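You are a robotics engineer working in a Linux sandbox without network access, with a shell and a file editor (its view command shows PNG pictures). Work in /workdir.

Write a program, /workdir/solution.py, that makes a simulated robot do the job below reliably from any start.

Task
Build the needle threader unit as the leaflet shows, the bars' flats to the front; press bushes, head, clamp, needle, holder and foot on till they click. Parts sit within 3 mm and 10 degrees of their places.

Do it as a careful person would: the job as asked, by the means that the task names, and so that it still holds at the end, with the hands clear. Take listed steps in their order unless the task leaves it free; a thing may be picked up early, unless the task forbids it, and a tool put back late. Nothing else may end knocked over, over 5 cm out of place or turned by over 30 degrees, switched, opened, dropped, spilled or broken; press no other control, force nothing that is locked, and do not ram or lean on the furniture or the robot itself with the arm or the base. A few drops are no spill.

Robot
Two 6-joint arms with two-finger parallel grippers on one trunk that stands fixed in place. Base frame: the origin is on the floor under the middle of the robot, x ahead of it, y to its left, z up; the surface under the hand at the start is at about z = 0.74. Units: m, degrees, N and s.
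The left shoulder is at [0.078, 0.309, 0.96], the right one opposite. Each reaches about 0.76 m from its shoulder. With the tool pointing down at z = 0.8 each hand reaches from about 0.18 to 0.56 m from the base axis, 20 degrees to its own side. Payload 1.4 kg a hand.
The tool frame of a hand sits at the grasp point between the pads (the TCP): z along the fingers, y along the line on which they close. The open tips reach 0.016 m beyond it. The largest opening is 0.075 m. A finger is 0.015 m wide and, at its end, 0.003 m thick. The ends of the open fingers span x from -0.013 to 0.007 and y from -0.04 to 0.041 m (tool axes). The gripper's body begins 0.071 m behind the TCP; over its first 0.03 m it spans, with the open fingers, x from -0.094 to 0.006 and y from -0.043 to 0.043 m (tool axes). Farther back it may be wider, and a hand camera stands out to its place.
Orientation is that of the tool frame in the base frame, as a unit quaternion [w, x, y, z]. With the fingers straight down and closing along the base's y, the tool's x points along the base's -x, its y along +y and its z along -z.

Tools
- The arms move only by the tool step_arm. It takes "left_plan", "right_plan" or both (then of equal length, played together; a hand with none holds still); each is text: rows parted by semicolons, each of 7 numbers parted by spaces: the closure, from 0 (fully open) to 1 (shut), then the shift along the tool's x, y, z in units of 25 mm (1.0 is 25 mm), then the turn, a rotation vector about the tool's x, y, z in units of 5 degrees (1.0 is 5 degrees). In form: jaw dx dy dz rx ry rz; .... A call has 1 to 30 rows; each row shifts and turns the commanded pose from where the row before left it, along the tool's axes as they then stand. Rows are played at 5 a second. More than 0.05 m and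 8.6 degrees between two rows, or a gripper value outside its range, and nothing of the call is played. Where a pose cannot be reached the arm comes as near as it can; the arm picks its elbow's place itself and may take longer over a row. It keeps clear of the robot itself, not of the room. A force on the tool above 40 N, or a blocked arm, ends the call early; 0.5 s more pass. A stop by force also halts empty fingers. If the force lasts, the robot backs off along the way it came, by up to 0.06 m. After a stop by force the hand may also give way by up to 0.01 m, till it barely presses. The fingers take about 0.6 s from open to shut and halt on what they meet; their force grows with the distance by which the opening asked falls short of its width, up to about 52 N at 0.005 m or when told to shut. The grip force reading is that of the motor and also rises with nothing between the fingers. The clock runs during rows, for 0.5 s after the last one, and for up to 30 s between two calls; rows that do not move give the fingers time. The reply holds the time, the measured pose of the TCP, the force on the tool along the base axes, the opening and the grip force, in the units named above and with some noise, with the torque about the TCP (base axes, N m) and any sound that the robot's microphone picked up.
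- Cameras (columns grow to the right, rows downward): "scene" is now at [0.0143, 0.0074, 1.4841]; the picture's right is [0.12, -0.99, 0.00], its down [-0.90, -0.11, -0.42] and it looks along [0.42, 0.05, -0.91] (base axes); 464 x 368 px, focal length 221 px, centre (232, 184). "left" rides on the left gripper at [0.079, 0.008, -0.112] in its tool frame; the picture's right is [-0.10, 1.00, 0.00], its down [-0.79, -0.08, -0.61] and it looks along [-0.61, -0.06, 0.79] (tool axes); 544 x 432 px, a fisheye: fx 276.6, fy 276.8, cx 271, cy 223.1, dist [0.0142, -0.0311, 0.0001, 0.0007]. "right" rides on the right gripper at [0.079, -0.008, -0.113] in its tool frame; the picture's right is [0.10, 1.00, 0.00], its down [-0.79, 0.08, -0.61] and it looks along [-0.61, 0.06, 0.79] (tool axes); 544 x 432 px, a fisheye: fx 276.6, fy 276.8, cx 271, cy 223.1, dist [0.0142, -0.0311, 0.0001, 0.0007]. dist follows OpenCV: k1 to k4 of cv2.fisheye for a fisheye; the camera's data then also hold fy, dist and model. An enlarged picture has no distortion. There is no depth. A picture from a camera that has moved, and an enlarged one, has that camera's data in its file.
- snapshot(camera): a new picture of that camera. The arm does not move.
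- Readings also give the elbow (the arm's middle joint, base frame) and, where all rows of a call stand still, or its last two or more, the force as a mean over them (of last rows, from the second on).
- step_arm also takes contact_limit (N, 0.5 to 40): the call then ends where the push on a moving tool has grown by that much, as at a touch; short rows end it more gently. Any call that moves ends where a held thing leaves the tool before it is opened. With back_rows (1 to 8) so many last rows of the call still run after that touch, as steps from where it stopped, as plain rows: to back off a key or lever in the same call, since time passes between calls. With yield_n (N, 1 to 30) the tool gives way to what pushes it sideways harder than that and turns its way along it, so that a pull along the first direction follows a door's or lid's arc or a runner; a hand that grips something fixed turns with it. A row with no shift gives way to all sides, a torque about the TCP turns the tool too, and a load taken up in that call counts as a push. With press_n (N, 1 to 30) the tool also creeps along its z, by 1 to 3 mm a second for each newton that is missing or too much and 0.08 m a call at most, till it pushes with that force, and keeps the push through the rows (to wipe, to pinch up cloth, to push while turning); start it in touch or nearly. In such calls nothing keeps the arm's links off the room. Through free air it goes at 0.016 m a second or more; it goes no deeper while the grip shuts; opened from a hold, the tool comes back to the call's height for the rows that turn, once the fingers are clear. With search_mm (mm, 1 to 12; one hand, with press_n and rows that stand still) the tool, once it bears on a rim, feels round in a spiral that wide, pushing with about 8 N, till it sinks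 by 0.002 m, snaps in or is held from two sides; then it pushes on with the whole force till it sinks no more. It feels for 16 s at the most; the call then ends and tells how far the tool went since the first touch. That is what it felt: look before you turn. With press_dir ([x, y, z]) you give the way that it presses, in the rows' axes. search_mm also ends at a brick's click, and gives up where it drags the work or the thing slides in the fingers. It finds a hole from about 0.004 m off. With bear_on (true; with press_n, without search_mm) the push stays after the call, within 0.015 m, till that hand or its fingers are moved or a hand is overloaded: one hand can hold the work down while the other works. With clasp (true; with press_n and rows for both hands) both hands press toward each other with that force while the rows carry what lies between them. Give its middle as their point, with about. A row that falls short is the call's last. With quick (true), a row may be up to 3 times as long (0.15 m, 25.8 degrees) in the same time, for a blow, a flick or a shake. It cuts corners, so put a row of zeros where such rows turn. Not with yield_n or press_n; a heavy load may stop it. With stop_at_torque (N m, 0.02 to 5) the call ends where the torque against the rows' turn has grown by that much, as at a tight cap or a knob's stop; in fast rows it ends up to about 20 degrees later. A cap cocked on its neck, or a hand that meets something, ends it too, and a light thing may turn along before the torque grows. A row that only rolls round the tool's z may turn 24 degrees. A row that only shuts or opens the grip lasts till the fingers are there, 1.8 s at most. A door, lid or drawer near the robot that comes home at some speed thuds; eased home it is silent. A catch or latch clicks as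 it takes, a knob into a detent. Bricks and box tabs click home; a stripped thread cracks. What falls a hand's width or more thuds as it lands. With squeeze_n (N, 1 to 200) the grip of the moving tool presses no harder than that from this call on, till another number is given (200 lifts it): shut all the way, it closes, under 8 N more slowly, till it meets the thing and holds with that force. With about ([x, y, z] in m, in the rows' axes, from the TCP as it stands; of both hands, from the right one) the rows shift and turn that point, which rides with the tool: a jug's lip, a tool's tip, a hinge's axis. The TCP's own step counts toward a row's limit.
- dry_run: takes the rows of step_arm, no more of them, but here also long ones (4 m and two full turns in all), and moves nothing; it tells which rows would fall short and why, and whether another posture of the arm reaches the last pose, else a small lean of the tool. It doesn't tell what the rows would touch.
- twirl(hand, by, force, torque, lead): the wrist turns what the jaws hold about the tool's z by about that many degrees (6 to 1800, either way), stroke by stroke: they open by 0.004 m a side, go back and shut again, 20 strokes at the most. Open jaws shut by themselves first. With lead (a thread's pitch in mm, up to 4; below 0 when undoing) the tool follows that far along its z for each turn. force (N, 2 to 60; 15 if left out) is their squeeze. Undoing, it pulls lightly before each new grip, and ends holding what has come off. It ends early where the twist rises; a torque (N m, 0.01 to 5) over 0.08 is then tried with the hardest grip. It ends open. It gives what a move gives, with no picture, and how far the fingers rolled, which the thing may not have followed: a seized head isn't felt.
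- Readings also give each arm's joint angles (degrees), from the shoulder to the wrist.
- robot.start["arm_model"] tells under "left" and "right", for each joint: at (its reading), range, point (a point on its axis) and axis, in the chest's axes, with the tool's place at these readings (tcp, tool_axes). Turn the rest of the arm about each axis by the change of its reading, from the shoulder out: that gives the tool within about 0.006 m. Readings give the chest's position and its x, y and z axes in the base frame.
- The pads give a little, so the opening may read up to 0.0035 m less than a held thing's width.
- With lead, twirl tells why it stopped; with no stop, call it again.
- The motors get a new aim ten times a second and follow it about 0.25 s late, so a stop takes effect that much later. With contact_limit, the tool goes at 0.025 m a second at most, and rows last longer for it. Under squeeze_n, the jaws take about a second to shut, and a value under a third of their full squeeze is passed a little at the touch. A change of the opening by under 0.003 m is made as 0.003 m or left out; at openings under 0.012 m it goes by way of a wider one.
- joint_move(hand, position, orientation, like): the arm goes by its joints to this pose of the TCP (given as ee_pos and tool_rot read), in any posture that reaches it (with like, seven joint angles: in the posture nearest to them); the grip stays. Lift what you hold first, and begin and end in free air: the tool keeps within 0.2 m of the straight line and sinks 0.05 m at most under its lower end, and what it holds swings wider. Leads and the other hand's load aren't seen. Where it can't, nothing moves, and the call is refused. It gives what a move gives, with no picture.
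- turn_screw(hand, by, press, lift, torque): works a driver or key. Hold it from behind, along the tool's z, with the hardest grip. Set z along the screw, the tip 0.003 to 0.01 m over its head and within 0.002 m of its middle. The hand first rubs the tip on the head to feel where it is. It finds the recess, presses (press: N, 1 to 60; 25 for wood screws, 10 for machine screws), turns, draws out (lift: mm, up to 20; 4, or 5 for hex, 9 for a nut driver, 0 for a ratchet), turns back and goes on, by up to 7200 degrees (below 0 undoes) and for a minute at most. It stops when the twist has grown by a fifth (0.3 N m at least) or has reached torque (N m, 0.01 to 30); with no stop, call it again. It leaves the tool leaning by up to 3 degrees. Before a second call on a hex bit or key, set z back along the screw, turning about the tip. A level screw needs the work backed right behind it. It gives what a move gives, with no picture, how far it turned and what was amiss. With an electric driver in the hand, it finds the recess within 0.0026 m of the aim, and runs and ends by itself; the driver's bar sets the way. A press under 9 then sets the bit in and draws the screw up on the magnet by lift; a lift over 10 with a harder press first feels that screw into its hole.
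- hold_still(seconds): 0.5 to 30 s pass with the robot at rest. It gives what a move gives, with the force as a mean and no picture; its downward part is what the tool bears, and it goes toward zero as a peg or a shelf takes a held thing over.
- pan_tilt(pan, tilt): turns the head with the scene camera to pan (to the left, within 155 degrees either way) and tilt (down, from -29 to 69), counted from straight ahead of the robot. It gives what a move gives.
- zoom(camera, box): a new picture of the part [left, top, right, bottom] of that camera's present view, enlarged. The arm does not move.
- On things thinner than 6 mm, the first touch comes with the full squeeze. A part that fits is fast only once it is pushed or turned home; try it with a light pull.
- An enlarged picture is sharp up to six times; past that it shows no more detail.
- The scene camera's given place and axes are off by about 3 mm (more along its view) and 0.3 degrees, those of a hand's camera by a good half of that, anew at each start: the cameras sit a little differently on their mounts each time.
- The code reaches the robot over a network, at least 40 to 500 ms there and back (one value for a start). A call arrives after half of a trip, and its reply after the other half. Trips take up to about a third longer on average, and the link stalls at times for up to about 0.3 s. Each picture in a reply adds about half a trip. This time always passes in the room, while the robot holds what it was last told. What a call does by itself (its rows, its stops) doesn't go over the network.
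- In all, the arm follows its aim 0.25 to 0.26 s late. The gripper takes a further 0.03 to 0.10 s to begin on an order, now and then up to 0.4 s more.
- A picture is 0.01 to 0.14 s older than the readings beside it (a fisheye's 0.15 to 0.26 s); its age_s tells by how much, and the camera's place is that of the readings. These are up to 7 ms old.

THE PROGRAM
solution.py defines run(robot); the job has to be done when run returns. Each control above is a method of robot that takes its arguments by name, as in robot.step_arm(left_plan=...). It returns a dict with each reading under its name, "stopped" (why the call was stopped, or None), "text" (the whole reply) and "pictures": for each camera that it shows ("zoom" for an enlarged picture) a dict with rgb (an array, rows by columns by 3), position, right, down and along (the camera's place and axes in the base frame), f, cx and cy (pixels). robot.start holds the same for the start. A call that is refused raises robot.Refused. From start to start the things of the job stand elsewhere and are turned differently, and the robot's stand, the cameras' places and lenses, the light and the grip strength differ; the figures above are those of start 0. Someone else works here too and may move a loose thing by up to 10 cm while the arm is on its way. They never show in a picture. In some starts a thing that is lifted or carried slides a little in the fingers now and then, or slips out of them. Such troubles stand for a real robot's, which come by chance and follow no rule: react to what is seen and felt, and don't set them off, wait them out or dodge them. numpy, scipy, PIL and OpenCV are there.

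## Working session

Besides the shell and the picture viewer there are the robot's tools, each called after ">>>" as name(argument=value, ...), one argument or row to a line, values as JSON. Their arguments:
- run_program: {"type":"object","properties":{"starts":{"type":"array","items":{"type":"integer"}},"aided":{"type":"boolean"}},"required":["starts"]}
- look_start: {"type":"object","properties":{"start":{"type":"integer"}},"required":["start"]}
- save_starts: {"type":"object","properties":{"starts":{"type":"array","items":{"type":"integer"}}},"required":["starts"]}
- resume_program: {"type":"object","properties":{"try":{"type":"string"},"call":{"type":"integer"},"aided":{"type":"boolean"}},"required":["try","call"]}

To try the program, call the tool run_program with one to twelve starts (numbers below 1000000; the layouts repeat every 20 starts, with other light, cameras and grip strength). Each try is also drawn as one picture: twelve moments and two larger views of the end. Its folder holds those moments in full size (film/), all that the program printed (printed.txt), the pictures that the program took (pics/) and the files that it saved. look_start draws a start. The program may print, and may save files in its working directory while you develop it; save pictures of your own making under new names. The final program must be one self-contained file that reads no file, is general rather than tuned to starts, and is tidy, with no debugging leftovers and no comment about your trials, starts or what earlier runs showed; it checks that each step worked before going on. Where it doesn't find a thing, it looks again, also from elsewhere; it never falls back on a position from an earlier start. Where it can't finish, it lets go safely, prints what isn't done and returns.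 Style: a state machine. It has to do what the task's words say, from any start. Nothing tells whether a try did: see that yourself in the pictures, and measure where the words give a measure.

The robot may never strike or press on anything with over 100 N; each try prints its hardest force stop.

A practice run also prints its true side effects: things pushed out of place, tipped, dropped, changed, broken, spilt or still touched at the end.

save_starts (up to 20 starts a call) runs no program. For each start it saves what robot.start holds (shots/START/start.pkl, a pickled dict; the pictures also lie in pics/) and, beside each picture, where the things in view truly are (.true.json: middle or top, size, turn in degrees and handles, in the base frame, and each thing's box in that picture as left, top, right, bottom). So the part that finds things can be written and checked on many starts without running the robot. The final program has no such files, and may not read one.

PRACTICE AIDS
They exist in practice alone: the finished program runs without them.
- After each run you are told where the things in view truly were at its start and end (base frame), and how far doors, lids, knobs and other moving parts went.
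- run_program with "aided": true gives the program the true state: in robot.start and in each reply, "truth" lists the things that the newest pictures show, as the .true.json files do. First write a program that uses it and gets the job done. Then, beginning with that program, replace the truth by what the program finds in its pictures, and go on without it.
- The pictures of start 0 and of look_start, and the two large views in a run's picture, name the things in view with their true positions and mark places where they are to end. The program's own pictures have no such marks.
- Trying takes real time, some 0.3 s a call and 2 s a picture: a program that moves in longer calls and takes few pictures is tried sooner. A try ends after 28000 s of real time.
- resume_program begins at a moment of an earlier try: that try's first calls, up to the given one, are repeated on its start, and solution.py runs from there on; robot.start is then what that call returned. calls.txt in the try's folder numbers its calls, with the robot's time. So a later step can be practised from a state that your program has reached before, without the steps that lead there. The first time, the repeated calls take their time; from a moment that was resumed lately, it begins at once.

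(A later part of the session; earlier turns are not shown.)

```bash
cd /workdir; ls; wc -l src/*.py dev/*.py; cat dev/build.sh; cat dev/full.py
```

```text
dev
pics
runs
shots
solution.py
src
start0
   118 src/s1_geometry.py
   180 src/s2_shapes.py
    86 src/s3_model.py
   254 src/s4_vision.py
   282 src/s5_hand.py
   182 src/s6_bench.py
   139 src/s7_plan.py
   284 src/s8_job.py
   101 dev/bundle.py
     9 dev/ck.py
     3 dev/ed.py
    27 dev/exp1.py
    14 dev/exp2.py
    36 dev/exp3.py
     4 dev/full.py
   129 dev/harness.py
    28 dev/kin0.py
    30 dev/kin1.py
    20 dev/lags.py
    38 dev/ld.py
    39 dev/lib0.py
    20 dev/lib1.py
    12 dev/mont.py
    11 dev/ov.py
    21 dev/plot.py
    20 dev/presses.py
    10 dev/show.py
    10 dev/sl.py
  2107 total
#!/bin/sh
cat /workdir/src/s[0-9]*.py > /workdir/solution.py
import sys; sys.path.insert(0,'/workdir/dev')
import harness
def run(robot):
    harness.main(robot)
```

```bash
cd /workdir; cat src/s1*.py src/s2*.py src/s3*.py
```

```text
import re

import numpy as np
import cv2
from scipy.linalg import block_diag
from scipy.spatial import ConvexHull
from scipy.spatial.transform import Rotation

DEG = np.pi / 180
UP = np.array([0.0, 0.0, 1.0])


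# ---------------------------------------------------------------- poses (mm, radians)

def pose(place=(0, 0, 0), axes=None):
    result = np.eye(4)
    result[:3, 3] = place
    if axes is not None:
        result[:3, :3] = axes
    return result


def turn(vector):
    return cv2.Rodrigues(np.array(vector, float))[0]


def inverse(T):
    return pose(-T[:3, :3].T @ T[:3, 3], T[:3, :3].T)


def carry(T, points):
    return np.asarray(points, float) @ T[:3, :3].T + T[:3, 3]


def stepped(T, step):
    """T shifted by step[:3] and turned by step[3:], both in its own axes."""
    return T @ pose(step[:3], turn(step[3:]))


def step_between(A, B):
    D = inverse(A) @ B
    return np.r_[D[:3, 3], Rotation.from_matrix(D[:3, :3]).as_rotvec()]


def raised(T, height):
    return pose(UP * height) @ T


def unit(v):
    return v / np.maximum(np.linalg.norm(v, axis=-1, keepdims=True), 1e-9)


def spread(shift, degrees):
    """Covariance of a pose from the standard deviations of its shift and its turn."""
    return np.diag(np.r_[np.ones(3) * shift, np.ones(3) * degrees * DEG] ** 2)


# ---------------------------------------------------------------- arm kinematics (side: +1 left, -1 right)

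JOINT_RANGE = np.array([[-148, 173], [-88, 118], [38, 175], [-88, 88], [2, 178], [-118, 118]]) * DEG
UPPER_ARM, FOREARM, FOREARM_BEND = 264.0, np.hypot(245, 60), np.arctan2(60, 245)


def about(axis, angle):
    return turn(np.eye(3)[axis] * angle)


def tool_axes(yaw, lean):
    """Fingers down, then leaning forward by lean, then swung about the vertical by yaw (degrees)."""
    return about(2, yaw * DEG) @ about(1, np.pi - lean * DEG)


def joint_frames(side, q):
    """The point and the axis of each joint, and the tool's pose."""
    swing = about(2, q[0])
    out, across = swing[:, 0], swing[:, 1]
    elbow_angle, wrist_angle = q[1] + q[2] - FOREARM_BEND, q[1] + q[2] + q[3] - np.pi / 2
    base = np.array([60.0, 300 * side, 960])
    shoulder = base + 20 * out
    elbow = shoulder + UPPER_ARM * (np.sin(q[1]) * out + np.cos(q[1]) * UP)
    wrist = elbow + FOREARM * (np.sin(elbow_angle) * out + np.cos(elbow_angle) * UP)
    link = swing @ about(1, wrist_angle)
    centre = wrist + 74 * link[:, 0]
    axes = link @ about(2, np.pi / 2 - q[4]) @ about(0, q[5]) @ about(1, np.pi / 2)
    return (np.array([base, shoulder, elbow, wrist, centre, centre]), np.array([UP, across, across, across, -link[:, 2], axes[:, 2]]),
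            pose(centre + axes @ [44, 0, 166.3], axes))


def forward(side, q):
    return joint_frames(side, q)[2]


def jacobian(side, q):
    """Shift and turn of the tool, in base axes, for each joint's turn."""
    points, axes, tool = joint_frames(side, q)
    return np.r_[np.cross(axes, tool[:3, 3] - points).T, axes.T]


def joints(side, T):
    """The joint angles for a tool pose, or None where the arm is too short."""
    centre = carry(T, [-44, 0, -166.3]) - [60, 300 * side, 960]
    swing = np.arctan2(centre[1], centre[0])
    M = about(2, -swing) @ T[:3, :3] @ about(1, -np.pi / 2)
    wrist_angle = np.arctan2(-M[2, 0], M[0, 0])
    out, up = np.hypot(*centre[:2]) - 20 - 74 * np.cos(wrist_angle), centre[2] + 74 * np.sin(wrist_angle)
    cosine = (out ** 2 + up ** 2 - UPPER_ARM ** 2 - FOREARM ** 2) / (2 * UPPER_ARM * FOREARM)
    if abs(cosine) > 1:
        return None
    bend = np.arccos(cosine)
    shoulder = np.arctan2(out, up) - np.arctan2(FOREARM * np.sin(bend), UPPER_ARM + FOREARM * cosine)
    elbow = bend + FOREARM_BEND
    return np.array([swing, shoulder, elbow, wrist_angle - shoulder - elbow + np.pi / 2, np.arccos(M[1, 0]), np.arctan2(-M[1, 2], M[1, 1])])


def joint_margin(side, T):
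    """How far, in degrees, the joints stay from their stops at this pose."""
    q = joints(side, T)
    return -99.0 if q is None else min((q - JOINT_RANGE[:, 0]).min(), (JOINT_RANGE[:, 1] - q).min()) / DEG


# ---------------------------------------------------------------- shapes

class Solid:
    """A convex body lofted through rings of points: its bounding planes and its edges.

    An edge is a row of two ends, the normals of its two faces, how far it lies under the
    surface, and a wire radius. A hollow one is the mouth of a hole and hides nothing.
    """

    def __init__(self, rings, hollow=False):
        rings = np.array(rings, float)
        after = np.roll(rings, -1, axis=1)
        sides = unit(np.cross(after[1:] - rings[:-1], rings[1:] - after[:-1]))
        self.centre = rings.mean((0, 1))
        if np.sum(sides * (rings[:-1] - self.centre)) * (-1 if hollow else 1) < 0:
            sides = -sides
        axis = rings[-1].mean(0) - rings[0].mean(0)
        caps = [unit(np.cross(r - r.mean(0), a - r.mean(0)).sum(0)) for r, a in zip(rings[[0, -1]], after[[0, -1]])]
        caps = [np.tile(c * np.sign(c @ axis) * s, (rings.shape[1], 1)) for c, s in zip(caps, (-1, 1))]
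        faces = np.concatenate([[caps[0]], sides, [caps[1]]])
        sunk = (rings[-1, 0, 2] - rings[..., 2:]) * hollow
        edges = np.concatenate([rings, after, faces[:-1], faces[1:], sunk, 0 * sunk], axis=2)
        if hollow:
            self.edges, self.planes = edges[1:].reshape(-1, 14), None
        else:
            upright = np.concatenate([rings[:-1], rings[1:], np.roll(sides, 1, axis=1), sides, sunk[1:], sunk[1:]], axis=2)
            self.edges = np.concatenate([edges, upright]).reshape(-1, 14)
            normals = np.concatenate([sides.reshape(-1, 3), caps[0][:1], caps[1][:1]])
            self.planes = np.c_[normals, (rings.reshape(-1, 3) @ normals.T).max(0)]
        self.points = rings.reshape(-1, 3)


class Wire:
    """A round wire along a path; only its outline shows."""

    def __init__(self, path, thickness):
        count = len(path) - 1
        self.points, self.planes = path, None
        self.edges = np.concatenate([np.c_[path[:-1], path[1:], np.zeros((count, 7)), np.full(count, side * thickness / 2)]
                                     for side in (-1, 1)])


def circle(x, y, diameter, sides=24, flat=None):
    """A polygon; with flat, its front is cut off at that distance from the middle."""
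    angles = np.arange(sides) * 2 * np.pi / sides
    if flat is not None:
        angles = np.linspace(-1, 1, sides) * np.arccos(-2 * flat / diameter)
    return np.c_[x + diameter / 2 * np.cos(angles), y + diameter / 2 * np.sin(angles)]


def oblong(x0, x1, y0, y1, radius):
    corners = (x1 - radius, y1 - radius), (x0 + radius, y1 - radius), (x0 + radius, y0 + radius), (x1 - radius, y0 + radius)
    count = 5 if radius > 1.2 else 2
    return np.concatenate([np.array(c) + radius * np.c_[np.cos(a), np.sin(a)] for k, c in enumerate(corners)
                           for a in [(k + np.linspace(0, 1, count)) * np.pi / 2]])


def ring_at(outline, z, inset=0.0):
    along = unit(np.roll(outline, -1, axis=0) - outline)
    inward = np.c_[-along[:, 1], along[:, 0]]
    before = np.roll(inward, 1, axis=0)
    outline = outline + inset * (inward + before) / (1 + np.sum(inward * before, axis=1, keepdims=True))
    return np.c_[outline, np.full(len(outline), z)]


def prism(outline, z0, z1, under=0.0, over=0.0):
    """An upright prism with bevels of those widths under and over it."""
    foot = [ring_at(outline, z0, under), ring_at(outline, z0 + under)] if under else [ring_at(outline, z0)]
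    head = [ring_at(outline, z1 - over), ring_at(outline, z1, over)] if over else [ring_at(outline, z1)]
    return Solid(foot + head)


def rod(x, y, diameter, z0, z1, under=0.0, over=0.0, sides=24, flat=None):
    return prism(circle(x, y, diameter, sides, flat), z0, z1, under, over)


def box(x0, x1, y0, y1, z0, z1, radius=0.1, under=0.0, over=0.0):
    return prism(oblong(x0, x1, y0, y1, radius), z0, z1, under, over)


def hole(x, y, diameter, z, bevel, sides=24, flat=None):
    outline = circle(x, y, diameter, sides, flat)
    return Solid([ring_at(outline, z - bevel - 1), ring_at(outline, z - bevel), ring_at(outline, z, -bevel)], hollow=True)


def pin(x, z, diameter, y0, y1):
    """A rod that lies along y."""
    outline = circle(x, z, diameter)
    return Solid([ring_at(outline, y)[:, [0, 2, 1]] for y in (y0, y1)])


def beam(x0, y0, z0, x1, y1, z1, width, height):
    """A bar of oblong section between two points."""
    ends = np.array([[x0, y0, z0], [x1, y1, z1]], float)
    side = unit(np.cross(UP, ends[1] - ends[0]))
    top = unit(np.cross(ends[1] - ends[0], side))
    return Solid([[end + a * width / 2 * side + b * height / 2 * top for a, b in ((1, 1), (-1, 1), (-1, -1), (1, -1))] for end in ends])


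def coil(diameter, thickness, z0, z1, turns, phase):
    t = np.linspace(0, 1, 24 * round(abs(turns)))
    angles = 2 * np.pi * (turns * t + phase)
    return Wire(np.c_[diameter / 2 * np.cos(angles), diameter / 2 * np.sin(angles), z0 + (z1 - z0) * t], thickness)


class Shape:
    """Solids that move as one, with their edges cut into short pieces."""

    def __init__(self, *solids):
        self.solids = solids
        self.blocking = [s for s in solids if s.planes is not None]
        self.points = np.concatenate([s.points for s in solids])
        self.bounds = self.points.min(0), self.points.max(0)
        edges = np.concatenate([s.edges for s in solids])
        counts = np.ceil(np.linalg.norm(edges[:, 3:6] - edges[:, :3], axis=1) / 5).astype(int)
        self.source = np.repeat(np.arange(len(edges)), counts)
        self.share = 1 / counts[self.source]
        self.begin = (np.arange(len(self.source)) - np.repeat(np.cumsum(counts) - counts, counts)) * self.share
        self.edges = edges[self.source]
        span = self.edges[:, 3:6] - self.edges[:, :3]
        self.edges[:, :3] += span * self.begin[:, None]
        self.edges[:, 3:6] = span * self.share[:, None]
        self.crease = np.sum(self.edges[:, 6:9] * self.edges[:, 9:12], axis=1) < np.cos(35 * DEG)
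        self.low = np.array([s.points.min(0) for s in self.blocking]).reshape(-1, 3)
        self.high = np.array([s.points.max(0) for s in self.blocking]).reshape(-1, 3)
        self.dots = self.edges[np.unique(np.round(self.edges[:, :3] / 1.2), axis=0, return_index=True)[1], :3]

    def reaches(self, T, place, distance):
        """Whether the shape's bounds, at pose T, come that near to the place."""
        local = carry(inverse(T), place)
        return np.linalg.norm(local - np.clip(local, *self.bounds)) < distance

    def distance(self, points, limit):
        """About how far the nearest of the points is from the solids, up to the limit."""
        points = points[np.all((points > self.bounds[0] - limit) & (points < self.bounds[1] + limit), axis=1)]
        near = np.all((points > self.low[:, None] - limit) & (points < self.high[:, None] + limit), axis=2)
        return min([limit] + [(points[which] @ solid.planes[:, :3].T - solid.planes[:, 3]).max(1).min()
                              for solid, which in zip(self.blocking, near) if which.any()])

    def gap(self, other, T, limit):
        """The room, up to the limit, between this shape and another one whose pose in these axes is T."""
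        middle = carry(T, (other.bounds[0] + other.bounds[1]) / 2)
        half = np.abs(T[:3, :3]) @ (other.bounds[1] - other.bounds[0]) / 2 + limit
        if np.any((middle - half > self.bounds[1]) | (middle + half < self.bounds[0])):
            return limit
        return min(self.distance(carry(T, other.dots), limit), other.distance(carry(inverse(T), self.dots), limit))

    def hides(self, points, eye):
        """Which of the points this shape hides from the eye (all in its own axes)."""
        hidden = np.zeros(len(points), bool)
        rays = eye - points
        slopes = 1 / np.where(np.abs(rays) < 1e-9, 1e-9, rays)
        a, b = (self.low[:, None] - points) * slopes, (self.high[:, None] - points) * slopes
        near = np.maximum(np.minimum(a, b).max(2), 0) < np.minimum(np.maximum(a, b).min(2), 1)
        for solid, which in zip(self.blocking, near):
            which = np.flatnonzero(which & ~hidden)
            if len(which):
                rate = rays[which] @ solid.planes[:, :3].T
                reach = (solid.planes[:, 3] - 0.06 - points[which] @ solid.planes[:, :3].T) / np.where(rate == 0, 1e-9, rate)
                hidden[which] = np.where(rate < 0, reach, 0).max(1) < np.where(rate >= 0, reach, 1).min(1)
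        return hidden


class Body:
    """Something with a pose in its parent's axes: a part, a hand, a finger, a camera."""

    def __init__(self, name, local, parent=None, shape=None, weight=1.0):
        self.name, self.local, self.parent, self.shape, self.weight = name, local, parent, shape, weight
        self.cov = None

    def world(self):
        return self.local if self.parent is None else self.parent.world() @ self.local

    def rides_on(self, other):
        return self is other or (self.parent is not None and self.parent.rides_on(other))

    def attach(self, parent, cov):
        self.local, self.parent, self.cov = inverse(parent.world()) @ self.world(), parent, cov


# ---------------------------------------------------------------- the kit (mm; x to the rear, y to the left, z up)

TABLE = -13.0
BOARD_HEIGHT = 753.0


def make_shapes():
    return dict(
        mat=Shape(box(-174, 120, -306, 296, -3, 0.2)),
        room=Shape(box(-500, 500, -900, 900, -40, TABLE), box(-178, 124, -310, 300, TABLE, -3), beam(215, -40, 20, 335, -40, 280, 560, 30)),
        frame=Shape(box(-55, 55, -75, 75, 0.2, 14, 6, 0, 1),
                    box(-21, 34, -32, 42, 14.2, 26, 4, 0, 0.5), box(-21, 34, -32, 42, 26, 35, 4, 0, 0.5),
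                    box(31, 42, -32, 42, 14.2, 96, 1, 0, 0.8), box(12, 31, 36, 42, 35, 86.5, 0.5),
                    box(-21, 40, -32, 42, 86.5, 96, 4, 0, 0.8), rod(-8, 32, 4, 96, 130, 0, 0.8),
                    hole(-2, -12, 11.8, 96, 1, 12), hole(17, -12, 11.8, 96, 1, 12), hole(-8, 16, 5.5, 96, 1, 12),
                    hole(-2, -12, 7.75, 35, 1.1, 12, 2.7), hole(17, -12, 7.75, 35, 1.1, 12, 2.7), hole(-8, 16, 5.5, 35, 1, 12, 1.95),
                    rod(24, 12, 6.8, 96, 96.7), rod(24, 34, 6.8, 96, 96.7)),
        stands=Shape(rod(0, -135, 11, 0.2, 8.2), rod(0, -200, 13, 0.2, 8.2), rod(0, -265, 11, 0.2, 8.2), rod(70, 200, 10.5, 0.2, 8.2), rod(0, 225, 9, 0.2, 8.2),
                     rod(-60, -135, 11, 0.2, 8.2), rod(-60, -200, 13, 0.2, 8.2), rod(-60, -265, 13, 0.2, 8.2), rod(-60, 135, 9.2, 0.2, 8.2),
                     rod(0, 135, 9.2, 0.2, 8.2), rod(0, 151, 9, 0.2, 8.2), box(-4, 4, 161, 169, 0.2, 8.2), box(-64, -56, 143, 149, 0.2, 9),
                     box(57, 83, 122, 148, 0.2, 24.2, 3, 0, 0.9), box(57, 83, -148, -122, 0.2, 24.2, 3, 0, 0.9), box(57, 83, -213, -187, 0.2, 24.2, 3, 0, 0.9),
                     box(-129, -111, -144, -126, 0.2, 8.2, 3, 0, 0.8),
                     box(-133, -107, 122, 148, 0.2, 12.2, 3, 0, 0.8), hole(-120, 135, 12.5, 12.2, 0.9, 12),
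                     box(-133, -107, 172, 198, 0.2, 12.2, 3, 0, 0.8), hole(-120, 185, 12.5, 12.2, 0.9, 12)),
        bush=Shape(rod(0, 0, 11.1, 0, 9, 0.6), rod(0, 0, 16, 9, 17, 0.4, 0.4), hole(0, 0, 7.35, 17, 1.25)),
        shaft=Shape(rod(0, 0, 4.8, 0, 109, 0.5, 0.3, 12, 1.6), rod(0, 0, 3.5, 109, 117.6, 0, 0.5, 12, 1.1)),
        needle_bar=Shape(rod(0, 0, 7, 0, 122, 0.6, 0.4, 12, 2.4), rod(0, 0, 5.2, 122, 130.5, 0, 0.6, 12, 1.7)),
        presser_bar=Shape(rod(0, 0, 7, 0, 156, 0.6, 0.4, 12, 2.4), rod(0, 0, 5.2, 156, 164.5, 0, 0.6, 12, 1.7)),
        oil_ring=Shape(rod(0, 0, 14, 0, 7, 0.6, 0.7), hole(0, 0, 7.5, 7, 0.8)),
        presser_collar=Shape(rod(0, 0, 14, 0, 8, 0.4, 0.4), hole(0, 0, 7.4, 8, 0.8)),
        stop_collar=Shape(rod(0, 0, 11, 0, 8, 0.4, 0.4), hole(0, 0, 5.2, 8, 0.8)),
        presser_spring=Shape(coil(11.3, 1.2, 0.6, 33.4, 9.5, 0.5)),
        return_spring=Shape(coil(8.85, 0.9, 0.5, 21.5, 7.5, 0.5)),
        lever=Shape(box(-6.3, 6.3, -6.5, 21.5, 0, 8, 6, 0.4, 0.5), box(-6, 6, 20.5, 36, 0, 9.8, 1.3, 1, 1), hole(0, 0, 5.55, 8, 0.6, 12), hole(0, 16, 5, 8, 0.6, 12)),
        head=Shape(rod(0, 0, 8.8, 0, 11.9, 0.3, 0.3), box(-3.4, 2.9, 3.6, 15, 0.9, 12, 0.8, 0.7, 0.7), box(-1.3, 1.4, -13.2, -4, 1.4, 8.2),
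                   beam(-0.6, -12, 4.6, 12.8, -19.8, 4.6, 2.6, 6.4), box(7.5, 13.4, -22.4, -17.7, 8, 11.8), box(-4.4, -2.6, -12.3, -7.1, 5, 10.8)),
        clamp=Shape(box(-5, 5, -6.5, 6.5, 0, 9, 1.3, 0.3, 0.3), box(-5, 5, -6.5, 6.5, 9, 17.9, 1.3, 0, 0.3), hole(0, 0, 2.4, 17.9, 1.6, 8),
                    pin(0, 12.9, 4, -13.4, -6.5), pin(0, 12.9, 7.1, -18.5, -13.4)),
        needle=Shape(rod(0, 0, 2, 0, 12.7, 0.2, 0.3), rod(0, 0, 1, 12.7, 37.7, 0, 0.4)),
        holder=Shape(box(-6, 6, -6, 6, 0, 9, 1, 0.4, 0), box(-12.9, 5.9, -6, 6, 9, 14, 0.7, 0.4, 0.5), rod(-7.5, 0, 6, 14, 19.5, 0, 0.6, 12, 2),
                     box(5.8, 9.5, -2, 2, 4, 13, 0.5, 0.4, 0.4)),
        foot=Shape(box(-5.5, 5.5, -5.9, 5.9, 0, 7, 1), box(-6.7, 10.7, -7.8, 7.8, 7, 8.7), box(-15.9, -6.6, 2.5, 7.8, 7, 8.7), box(-15.9, -6.6, -7.8, -2.5, 7, 8.7),
                   beam(-15.5, 5.15, 8, -21.1, 5.15, 4.8, 5.2, 2), beam(-15.5, -5.15, 8, -21.1, -5.15, 4.8, 5.2, 2)),
    )


class Part(Body):
    """A part of the unit and how it is handled.

    home and seat: where its origin, the foot of its axis, is on the board and in the frame
    onto: what carries it; entry: the height of its origin when the two first meet
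    grip: where the fingers' lowest corner goes; width: what they then hold
    yaws: the directions from which it may be gripped, or None for a round part
    lift: the rise that frees it from its stand; press: whether it goes home with a click
    """

    def __init__(self, name, home, seat, onto, entry, grip, width, yaws=None, lift=18, press=False):
        super().__init__(name, pose(home or (0, 0, 0)))
        self.home, self.seat, self.onto, self.entry = home, pose(seat), onto, entry
        self.grip, self.width, self.yaws, self.lift, self.press = np.array(grip, float), width, yaws, lift, press
        self.known, self.done = home is not None, False


def make_parts():
    """The parts in the leaflet's order."""
    bar, square, across = range(-32, 33, 8), (0,), (-90, 90)
    return [
        Part('rear bush', None, (17, -12, 87), 'frame', 96, (0, 0, 10.6), 16, press=True),
        Part('front bush', None, (-2, -12, 87), 'frame', 96, (0, 0, 10.6), 16, press=True),
        Part('presser bar', (70, -200, 0.2), (17, -12, 26), 'frame', 104, (0, 0, 90), 7, bar, lift=34),
        Part('needle bar', (70, -135, 0.2), (-2, -12, 26), 'frame', 104, (0, 0, 86), 7, bar, lift=34),
        Part('shaft', (70, 135, 0.2), (-8, 16, 26), 'frame', 96, (0, 0, 92), 4.8, bar, lift=34),
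        Part('presser spring', (0, -200, 8.2), (17, -12, 104), 'presser bar', 190.5, (0, 0, 16), 12.5, lift=30),
        Part('return spring', (70, 200, 8.2), (-8, 16, 96), 'shaft', 143.5, (0, 0, 8), 9.8, lift=25),
        Part('oil ring', (0, -135, 8.2), (-2, -12, 104), 'needle bar', 156.5, (0, 0, 1.3), 14),
        Part('lever', (0, 135, 8.2), (-8, 16, 118), 'shaft', 143.5, (0, 14.75, -1), 42.5, square),
        Part('presser collar', (0, -265, 8.2), (17, -12, 138), 'presser bar', 190.5, (0, 0, 1.3), 14),
        Part('stop collar', (0, 225, 8.2), (-8, 16, 126), 'shaft', 143.5, (0, 0, 1.6), 11),
        Part('head', (-60, 135, 8.2), (-8, 16, 135), 'shaft', 143.5, (0, 0, 2), 8.8, across, press=True),
        Part('clamp', (-60, -135, 8.2), (-2, -12, 148), 'needle bar', 156.5, (0, -6, 6), 25, square, press=True),
        Part('needle', (-120, -135, 0.2), (-2, -12, 158.3), 'clamp', 166, (0, 0, 9.8), 2, (*bar, *across), press=True),
        Part('holder', (-60, -200, 8.2), (17, -12, 182), 'presser bar', 190.5, (0, 0, 2), 12, square, press=True),
        Part('foot', (-60, -265, 8.2), (9.5, -12, 196), 'holder', 201.5, (0, 0, 1.6), 15.6, square, press=True),
    ]
```

```bash
cd /workdir; cat src/s4*.py
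```

```text
# ---------------------------------------------------------------- pictures and edge fitting

def camera_pose(picture):
    axes = np.column_stack([picture['right'], picture['down'], picture['along']])
    return pose(np.array(picture['position']) * 1000, Rotation.from_matrix(axes).as_matrix())


class View:
    """One picture, tied to the body of the camera that took it."""

    BINS = 12

    def __init__(self, picture, camera, offset=None):
        self.camera, self.offset = camera, np.eye(4) if offset is None else offset
        self.rgb = np.asarray(picture['rgb'])
        self.image = self.rgb.astype(np.float32)
        self.size = np.array(self.rgb.shape[1::-1])
        self.focal = np.array([picture['f'], picture.get('fy', picture['f'])])
        self.centre = np.array([picture['cx'], picture['cy']])
        self.dist = picture.get('dist')
        self.spacing = 3.0 if self.focal[0] < 400 else 6.0
        self.maps = {}

    def world(self):
        return self.camera.world() @ self.offset

    def project(self, points):
        local = carry(inverse(self.world()), points)
        if self.dist is None:
            return self.centre + self.focal * local[..., :2] / np.maximum(local[..., 2:], 1e-3)
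        off_axis = np.linalg.norm(local[..., :2], axis=-1, keepdims=True) + 1e-9
        angle = np.minimum(np.arctan2(off_axis, local[..., 2:]), 1.35)
        bent = angle * np.polyval(np.r_[self.dist[::-1], 1], angle ** 2)
        return self.centre + self.focal * local[..., :2] * bent / off_axis

    def rays(self, pixels):
        plane = (np.asarray(pixels, float) - self.centre) / self.focal
        if self.dist is not None:
            plane = cv2.fisheye.undistortPoints(plane.reshape(-1, 1, 2), np.eye(3), np.array(self.dist)).reshape(plane.shape)
        return unit(np.concatenate([plane, np.ones_like(plane[..., :1])], axis=-1)) @ self.world()[:3, :3].T

    def on_level(self, pixels, height):
        eye, rays = self.world()[:3, 3], self.rays(pixels)
        return eye + rays * (height - eye[2]) / np.minimum(rays[..., 2:], -1e-3)

    def contains(self, pixels, margin=4):
        inside = np.all((pixels > margin) & (pixels < self.size - margin), axis=-1)
        if self.dist is not None:
            inside &= np.linalg.norm((pixels - self.centre) / self.focal, axis=-1) < 1.0
        return inside

    def takes_in(self, body):
        """Whether some of the body may be in the picture."""
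        points = carry(body.world(), body.shape.dots[::5])
        return np.any(self.contains(self.project(points), -60) & ((points - self.world()[:3, 3]) @ self.world()[:3, 2] > 0))

    def box_round(self, places, width, shape=1.0):
        """A box for an enlargement: at least so wide, round the places, and shape times as high as wide."""
        pixels = np.clip(self.project(np.reshape(places, (-1, 3))), 0, self.size)
        size = min(max(width, np.ptp(pixels, axis=0).max() + 0.6 * width), self.size.min()) * np.array([1, shape])
        corner = np.clip((pixels.min(0) + pixels.max(0) - size) / 2, 0, self.size - size).astype(int)
        return [int(v) for v in (*corner, *(corner + size))]

    def outline(self, body):
        """Evenly spaced points on those edges of the body that face the camera."""
        shape, T = body.shape, body.world()
        eye = carry(inverse(T), self.world()[:3, 3])
        start, span = shape.edges[:, :3], shape.edges[:, 3:6]
        sight = eye - start
        first, second = (np.einsum('ij,ij->i', sight, shape.edges[:, k:k + 3]) > 0 for k in (6, 9))
        which = np.flatnonzero((first != second) | (first & shape.crease) | (shape.edges[:, 13] != 0))
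        ends = self.project(carry(T, np.stack([start[which], start[which] + span[which]])))
        lengths = np.linalg.norm(ends[1] - ends[0], axis=1) * self.contains(ends, -30).all(0)
        total = np.cumsum(lengths)
        marks = np.arange(self.spacing / 2, lengths.sum(), self.spacing)
        index = np.searchsorted(total, marks)
        fraction, which = 1 - (total[index] - marks) / lengths[index], which[index]
        points = start[which] + span[which] * fraction[:, None]
        points += unit(np.cross(span[which], sight[which])) * shape.edges[which, 13:]
        rim = first[which] != second[which]
        return dict(points=carry(T, points), along=unit(span[which]) @ T[:3, :3].T, sunk=shape.edges[which, 12],
                    weight=body.weight * np.where(rim, 1.0, 0.6), piece=which, fraction=fraction)

    def samples(self, bodies, obstacles):
        """The visible edge points of the bodies; 'owner' tells whose each is."""
        parts = [self.outline(body) for body in bodies]
        found = {key: np.concatenate([p[key] for p in parts]) for key in parts[0]}
        found['owner'] = np.repeat(np.arange(len(bodies)), [len(p['sunk']) for p in parts])
        keep = self.contains(self.project(found['points']))
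        origins = found['points'] + found['sunk'][:, None] * UP
        for other in obstacles:
            back = inverse(other.world())
            keep[keep] = ~other.shape.hides(carry(back, origins[keep]), carry(back, self.world()[:3, 3]))
        return {key: value[keep] for key, value in found.items()}

    def linearise(self, points, along, riders, free):
        """Pixels of the points, their edge normals, and how the pixels follow steps of the free bodies."""
        pixels = self.project(points)
        rate = np.stack([self.project(points + 0.01 * e) - pixels for e in np.eye(3)], axis=2) / 0.01
        tangent = unit(np.einsum('nij,nj->ni', rate, along))
        columns = []
        for body, rides in zip(free, riders):
            T = body.world()
            sign = rides.astype(float) - self.camera.rides_on(body)
            spin = np.cross((points - T[:3, 3])[:, None], rate)
            columns.append(np.concatenate([rate @ T[:3, :3], spin @ T[:3, :3]], axis=2) * sign[:, None, None])
        return pixels, np.c_[-tangent[:, 1], tangent[:, 0]], np.concatenate(columns or [rate[..., :0]], axis=2)

    def edges_across(self, pixels, normals, reach):
        """Offsets and strengths (0 to 1) of the picture's edges along the normals through the pixels."""
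        offsets = np.arange(-reach - 2, reach + 3, dtype=np.float32)
        tangents = np.c_[normals[:, 1], -normals[:, 0]]
        lines = []
        for side in np.array([-0.4, 0, 0.4]) * self.spacing:
            grid = ((pixels + side * tangents - 0.5)[:, None] + normals[:, None] * offsets[:, None]).astype(np.float32)
            lines.append(cv2.remap(self.image, grid, None, cv2.INTER_CUBIC, borderMode=cv2.BORDER_REPLICATE))
        mean = sum(lines) / 3
        across = np.linalg.norm(mean[:, 2:] - mean[:, :-2], axis=2) / 2
        lengthwise = np.linalg.norm(lines[2] - lines[0], axis=2)[:, 2:-2] / (0.8 * self.spacing)
        before, middle, after = across[:, :-2], across[:, 1:-1], across[:, 2:]
        peak = (middle > before) & (middle >= after)
        shift = 0.5 * (before - after) / np.minimum(before - 2 * middle + after, -1e-6)
        clear = np.maximum(middle - 1.5 * lengthwise, 0) ** 2 * 121 / (mean[:, 2:-2].mean(2).clip(0) + 12)
        return offsets[2:-2] + np.clip(shift, -0.5, 0.5), peak * clear / (clear + 60)

    @staticmethod
    def bins(normals):
        return np.round(np.arctan2(normals[:, 1], normals[:, 0]) / np.pi * View.BINS).astype(int) % View.BINS

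    def closeness(self, width):
        """For each direction, a map of how near an edge of that direction is, less what chance gives."""
        if 'edges' not in self.maps:
            dx, dy = (cv2.Scharr(22 * np.sqrt(self.image + 12), cv2.CV_32F, *order) / 32 for order in ((1, 0), (0, 1)))
            strongest = np.argmax(dx * dx + dy * dy, axis=2)[..., None]
            dx, dy = (np.take_along_axis(d, strongest, 2)[..., 0] for d in (dx, dy))
            found = cv2.Canny((dx * 16).astype(np.int16), (dy * 16).astype(np.int16), 60, 100, L2gradient=True) > 0
            angle = np.arctan2(dy, dx) / np.pi * self.BINS
            self.maps['edges'] = [cv2.distanceTransform((~(found & (np.abs((angle - k + self.BINS / 2) % self.BINS - self.BINS / 2) < 1)))
                                                        .astype(np.uint8), cv2.DIST_L2, 3) for k in range(self.BINS)]
        if width not in self.maps:
            near = [np.maximum(1 - d / (2 * width), 0) for d in self.maps['edges']]
            window = (int(10 * width) | 1,) * 2
            self.maps[width] = np.stack([n - 0.7 * cv2.blur(n, window) for n in near])
        return self.maps[width]


class Fit:
    """Moves the free bodies, within their covariances, till the model's edges lie on the pictures' edges."""

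    def __init__(self, views, bodies, obstacles, free):
        self.views, self.bodies, self.obstacles, self.free = views, bodies, obstacles, free
        self.priors = [body.local for body in free]
        self.resample()

    def resample(self):
        self.sets = []
        for view in self.views:
            found = view.samples(self.bodies, self.obstacles)
            frames = np.array([inverse(body.world()) for body in self.bodies])[found['owner']]
            found['points'] = np.einsum('nij,nj->ni', frames[:, :3, :3], found['points']) + frames[:, :3, 3]
            found['along'] = np.einsum('nij,nj->ni', frames[:, :3, :3], found['along'])
            found['weight'] /= np.sqrt(1 + np.bincount(found['owner'])[found['owner']] / 60)
            if len(found['owner']):
                self.sets.append((view, found))

    def linearise(self, view, found):
        frames = np.array([body.world() for body in self.bodies])[found['owner']]
        points = np.einsum('nij,nj->ni', frames[:, :3, :3], found['points']) + frames[:, :3, 3]
        along = np.einsum('nij,nj->ni', frames[:, :3, :3], found['along'])
        riders = [np.array([body.rides_on(f) for body in self.bodies])[found['owner']] for f in self.free]
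        return view.linearise(points, along, riders, self.free)

    def prior(self):
        """The free bodies' offsets from their priors, and the inverse of their joint covariance."""
        information = np.zeros((6 * len(self.free),) * 2)
        for k, body in enumerate(self.free):
            information[6 * k:6 * k + 6, 6 * k:6 * k + 6] = np.linalg.inv(body.cov)
        return np.concatenate([step_between(p, body.local) for p, body in zip(self.priors, self.free)]), information

    def move(self, step):
        for k, body in enumerate(self.free):
            body.local = stepped(body.local, step[6 * k:6 * k + 6])

    def solve(self, loose=()):
        """Searches as widely as the covariances call for, then refines; the loose bodies are freed for that last part."""
        cov = block_diag(*(body.cov for body in self.free))
        blur = max([0] + [np.sqrt(np.percentile(np.einsum('nij,jk,nik->n', rates, cov, rates), 80))
                          for rates in (self.linearise(view, found)[2] for view, found in self.sets)])
        if blur > 2:
            self.search([width for width in (24, 12, 6) if width < 0.9 * blur] + [3])
        self.free, self.priors = self.free + list(loose), self.priors + [body.local for body in loose]
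        self.refine([4, 3, 2, 1.5, 1, 1] if loose else [3, 2, 1.5, 1, 1])

    def search(self, widths, count=1500):
        """A coarse-to-fine random search of the whole prior, for poses that are many pixels off."""
        random = np.random.default_rng(0)
        offset, information = self.prior()
        terms, stiffness = [], 0
        for view, found in self.sets:
            pixels, normals, rates = self.linearise(view, found)
            pick = random.permutation(len(pixels))[:400]
            bins = View.bins(normals[pick])
            terms.append((view, pixels[pick].astype(np.float32), rates[pick].astype(np.float32), bins, found['weight'][pick]))
            across = np.einsum('ni,nij->nj', normals, rates)
            stiffness = stiffness + across.T @ across / len(across) / len(self.sets)
        if not terms:
            return
        steps = random.multivariate_normal(-offset, np.linalg.inv(information), 2 * count)
        for width in np.repeat(widths, 2):
            score = -0.25 * np.einsum('ni,ij,nj->n', steps + offset, information, steps + offset)
            for view, pixels, rates, bins, weight in terms:
                u, v = (np.clip(pixels[:, k] + steps.astype(np.float32) @ rates[:, k].T, 0, view.size[k] - 1).astype(int) for k in (0, 1))
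                score += view.closeness(width)[bins, v, u] @ weight * 100 / (weight.sum() + 30)
            best = steps[np.argsort(-score)[:count // 25]]
            jitter = np.linalg.inv(4 * information + 8 * stiffness / width ** 2)
            steps = np.r_[best, np.repeat(best, 24, axis=0) + random.multivariate_normal(0 * offset, jitter, 24 * len(best))]
        self.move(steps[0])
        self.resample()

    def refine(self, widths):
        """Gauss-Newton with soft matches that narrow from width to width."""
        for width in widths:
            offset, information = self.prior()
            terms = []
            for view, found in self.sets:
                pixels, normals, rates = self.linearise(view, found)
                terms.append((np.einsum('ni,nij->nj', normals, rates), found['weight'],
                              *view.edges_across(pixels, normals, int(3 * width + 1))))
            step, total = 0 * offset, information
            for _ in range(4):
                total, pull = information.copy(), -information @ offset
                for rates, weight, places, strengths in terms:
                    match = strengths * np.exp(-0.5 * ((places - (rates @ step)[:, None]) / width) ** 2)
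                    match *= (weight / (match.sum(1) + 0.15) / max(width, 1.0) ** 2)[:, None]
                    total += (rates.T * match.sum(1)) @ rates
                    pull += rates.T @ (match * places).sum(1)
                step = np.linalg.solve(total, pull)
            self.move(step)
        self.cov = np.linalg.inv(total)

    def support(self, bodies):
        """The share of those bodies' visible edges that the pictures show, beyond chance, and their number."""
        hits, chance, count = 0.0, 0.0, 0
        for view, found in self.sets:
            mine = np.array([body in bodies for body in self.bodies])[found['owner']]
            if mine.any():
                pixels, normals, _ = self.linearise(view, found)
                places, strengths = view.edges_across(pixels[mine], normals[mine], 12)
                hits += np.minimum((strengths * (np.abs(places) < 1.25)).sum(1), 1).sum()
                chance += strengths.sum() / 10
                count += mine.sum()
        return (hits - chance) / max(count - chance, 1), count
```

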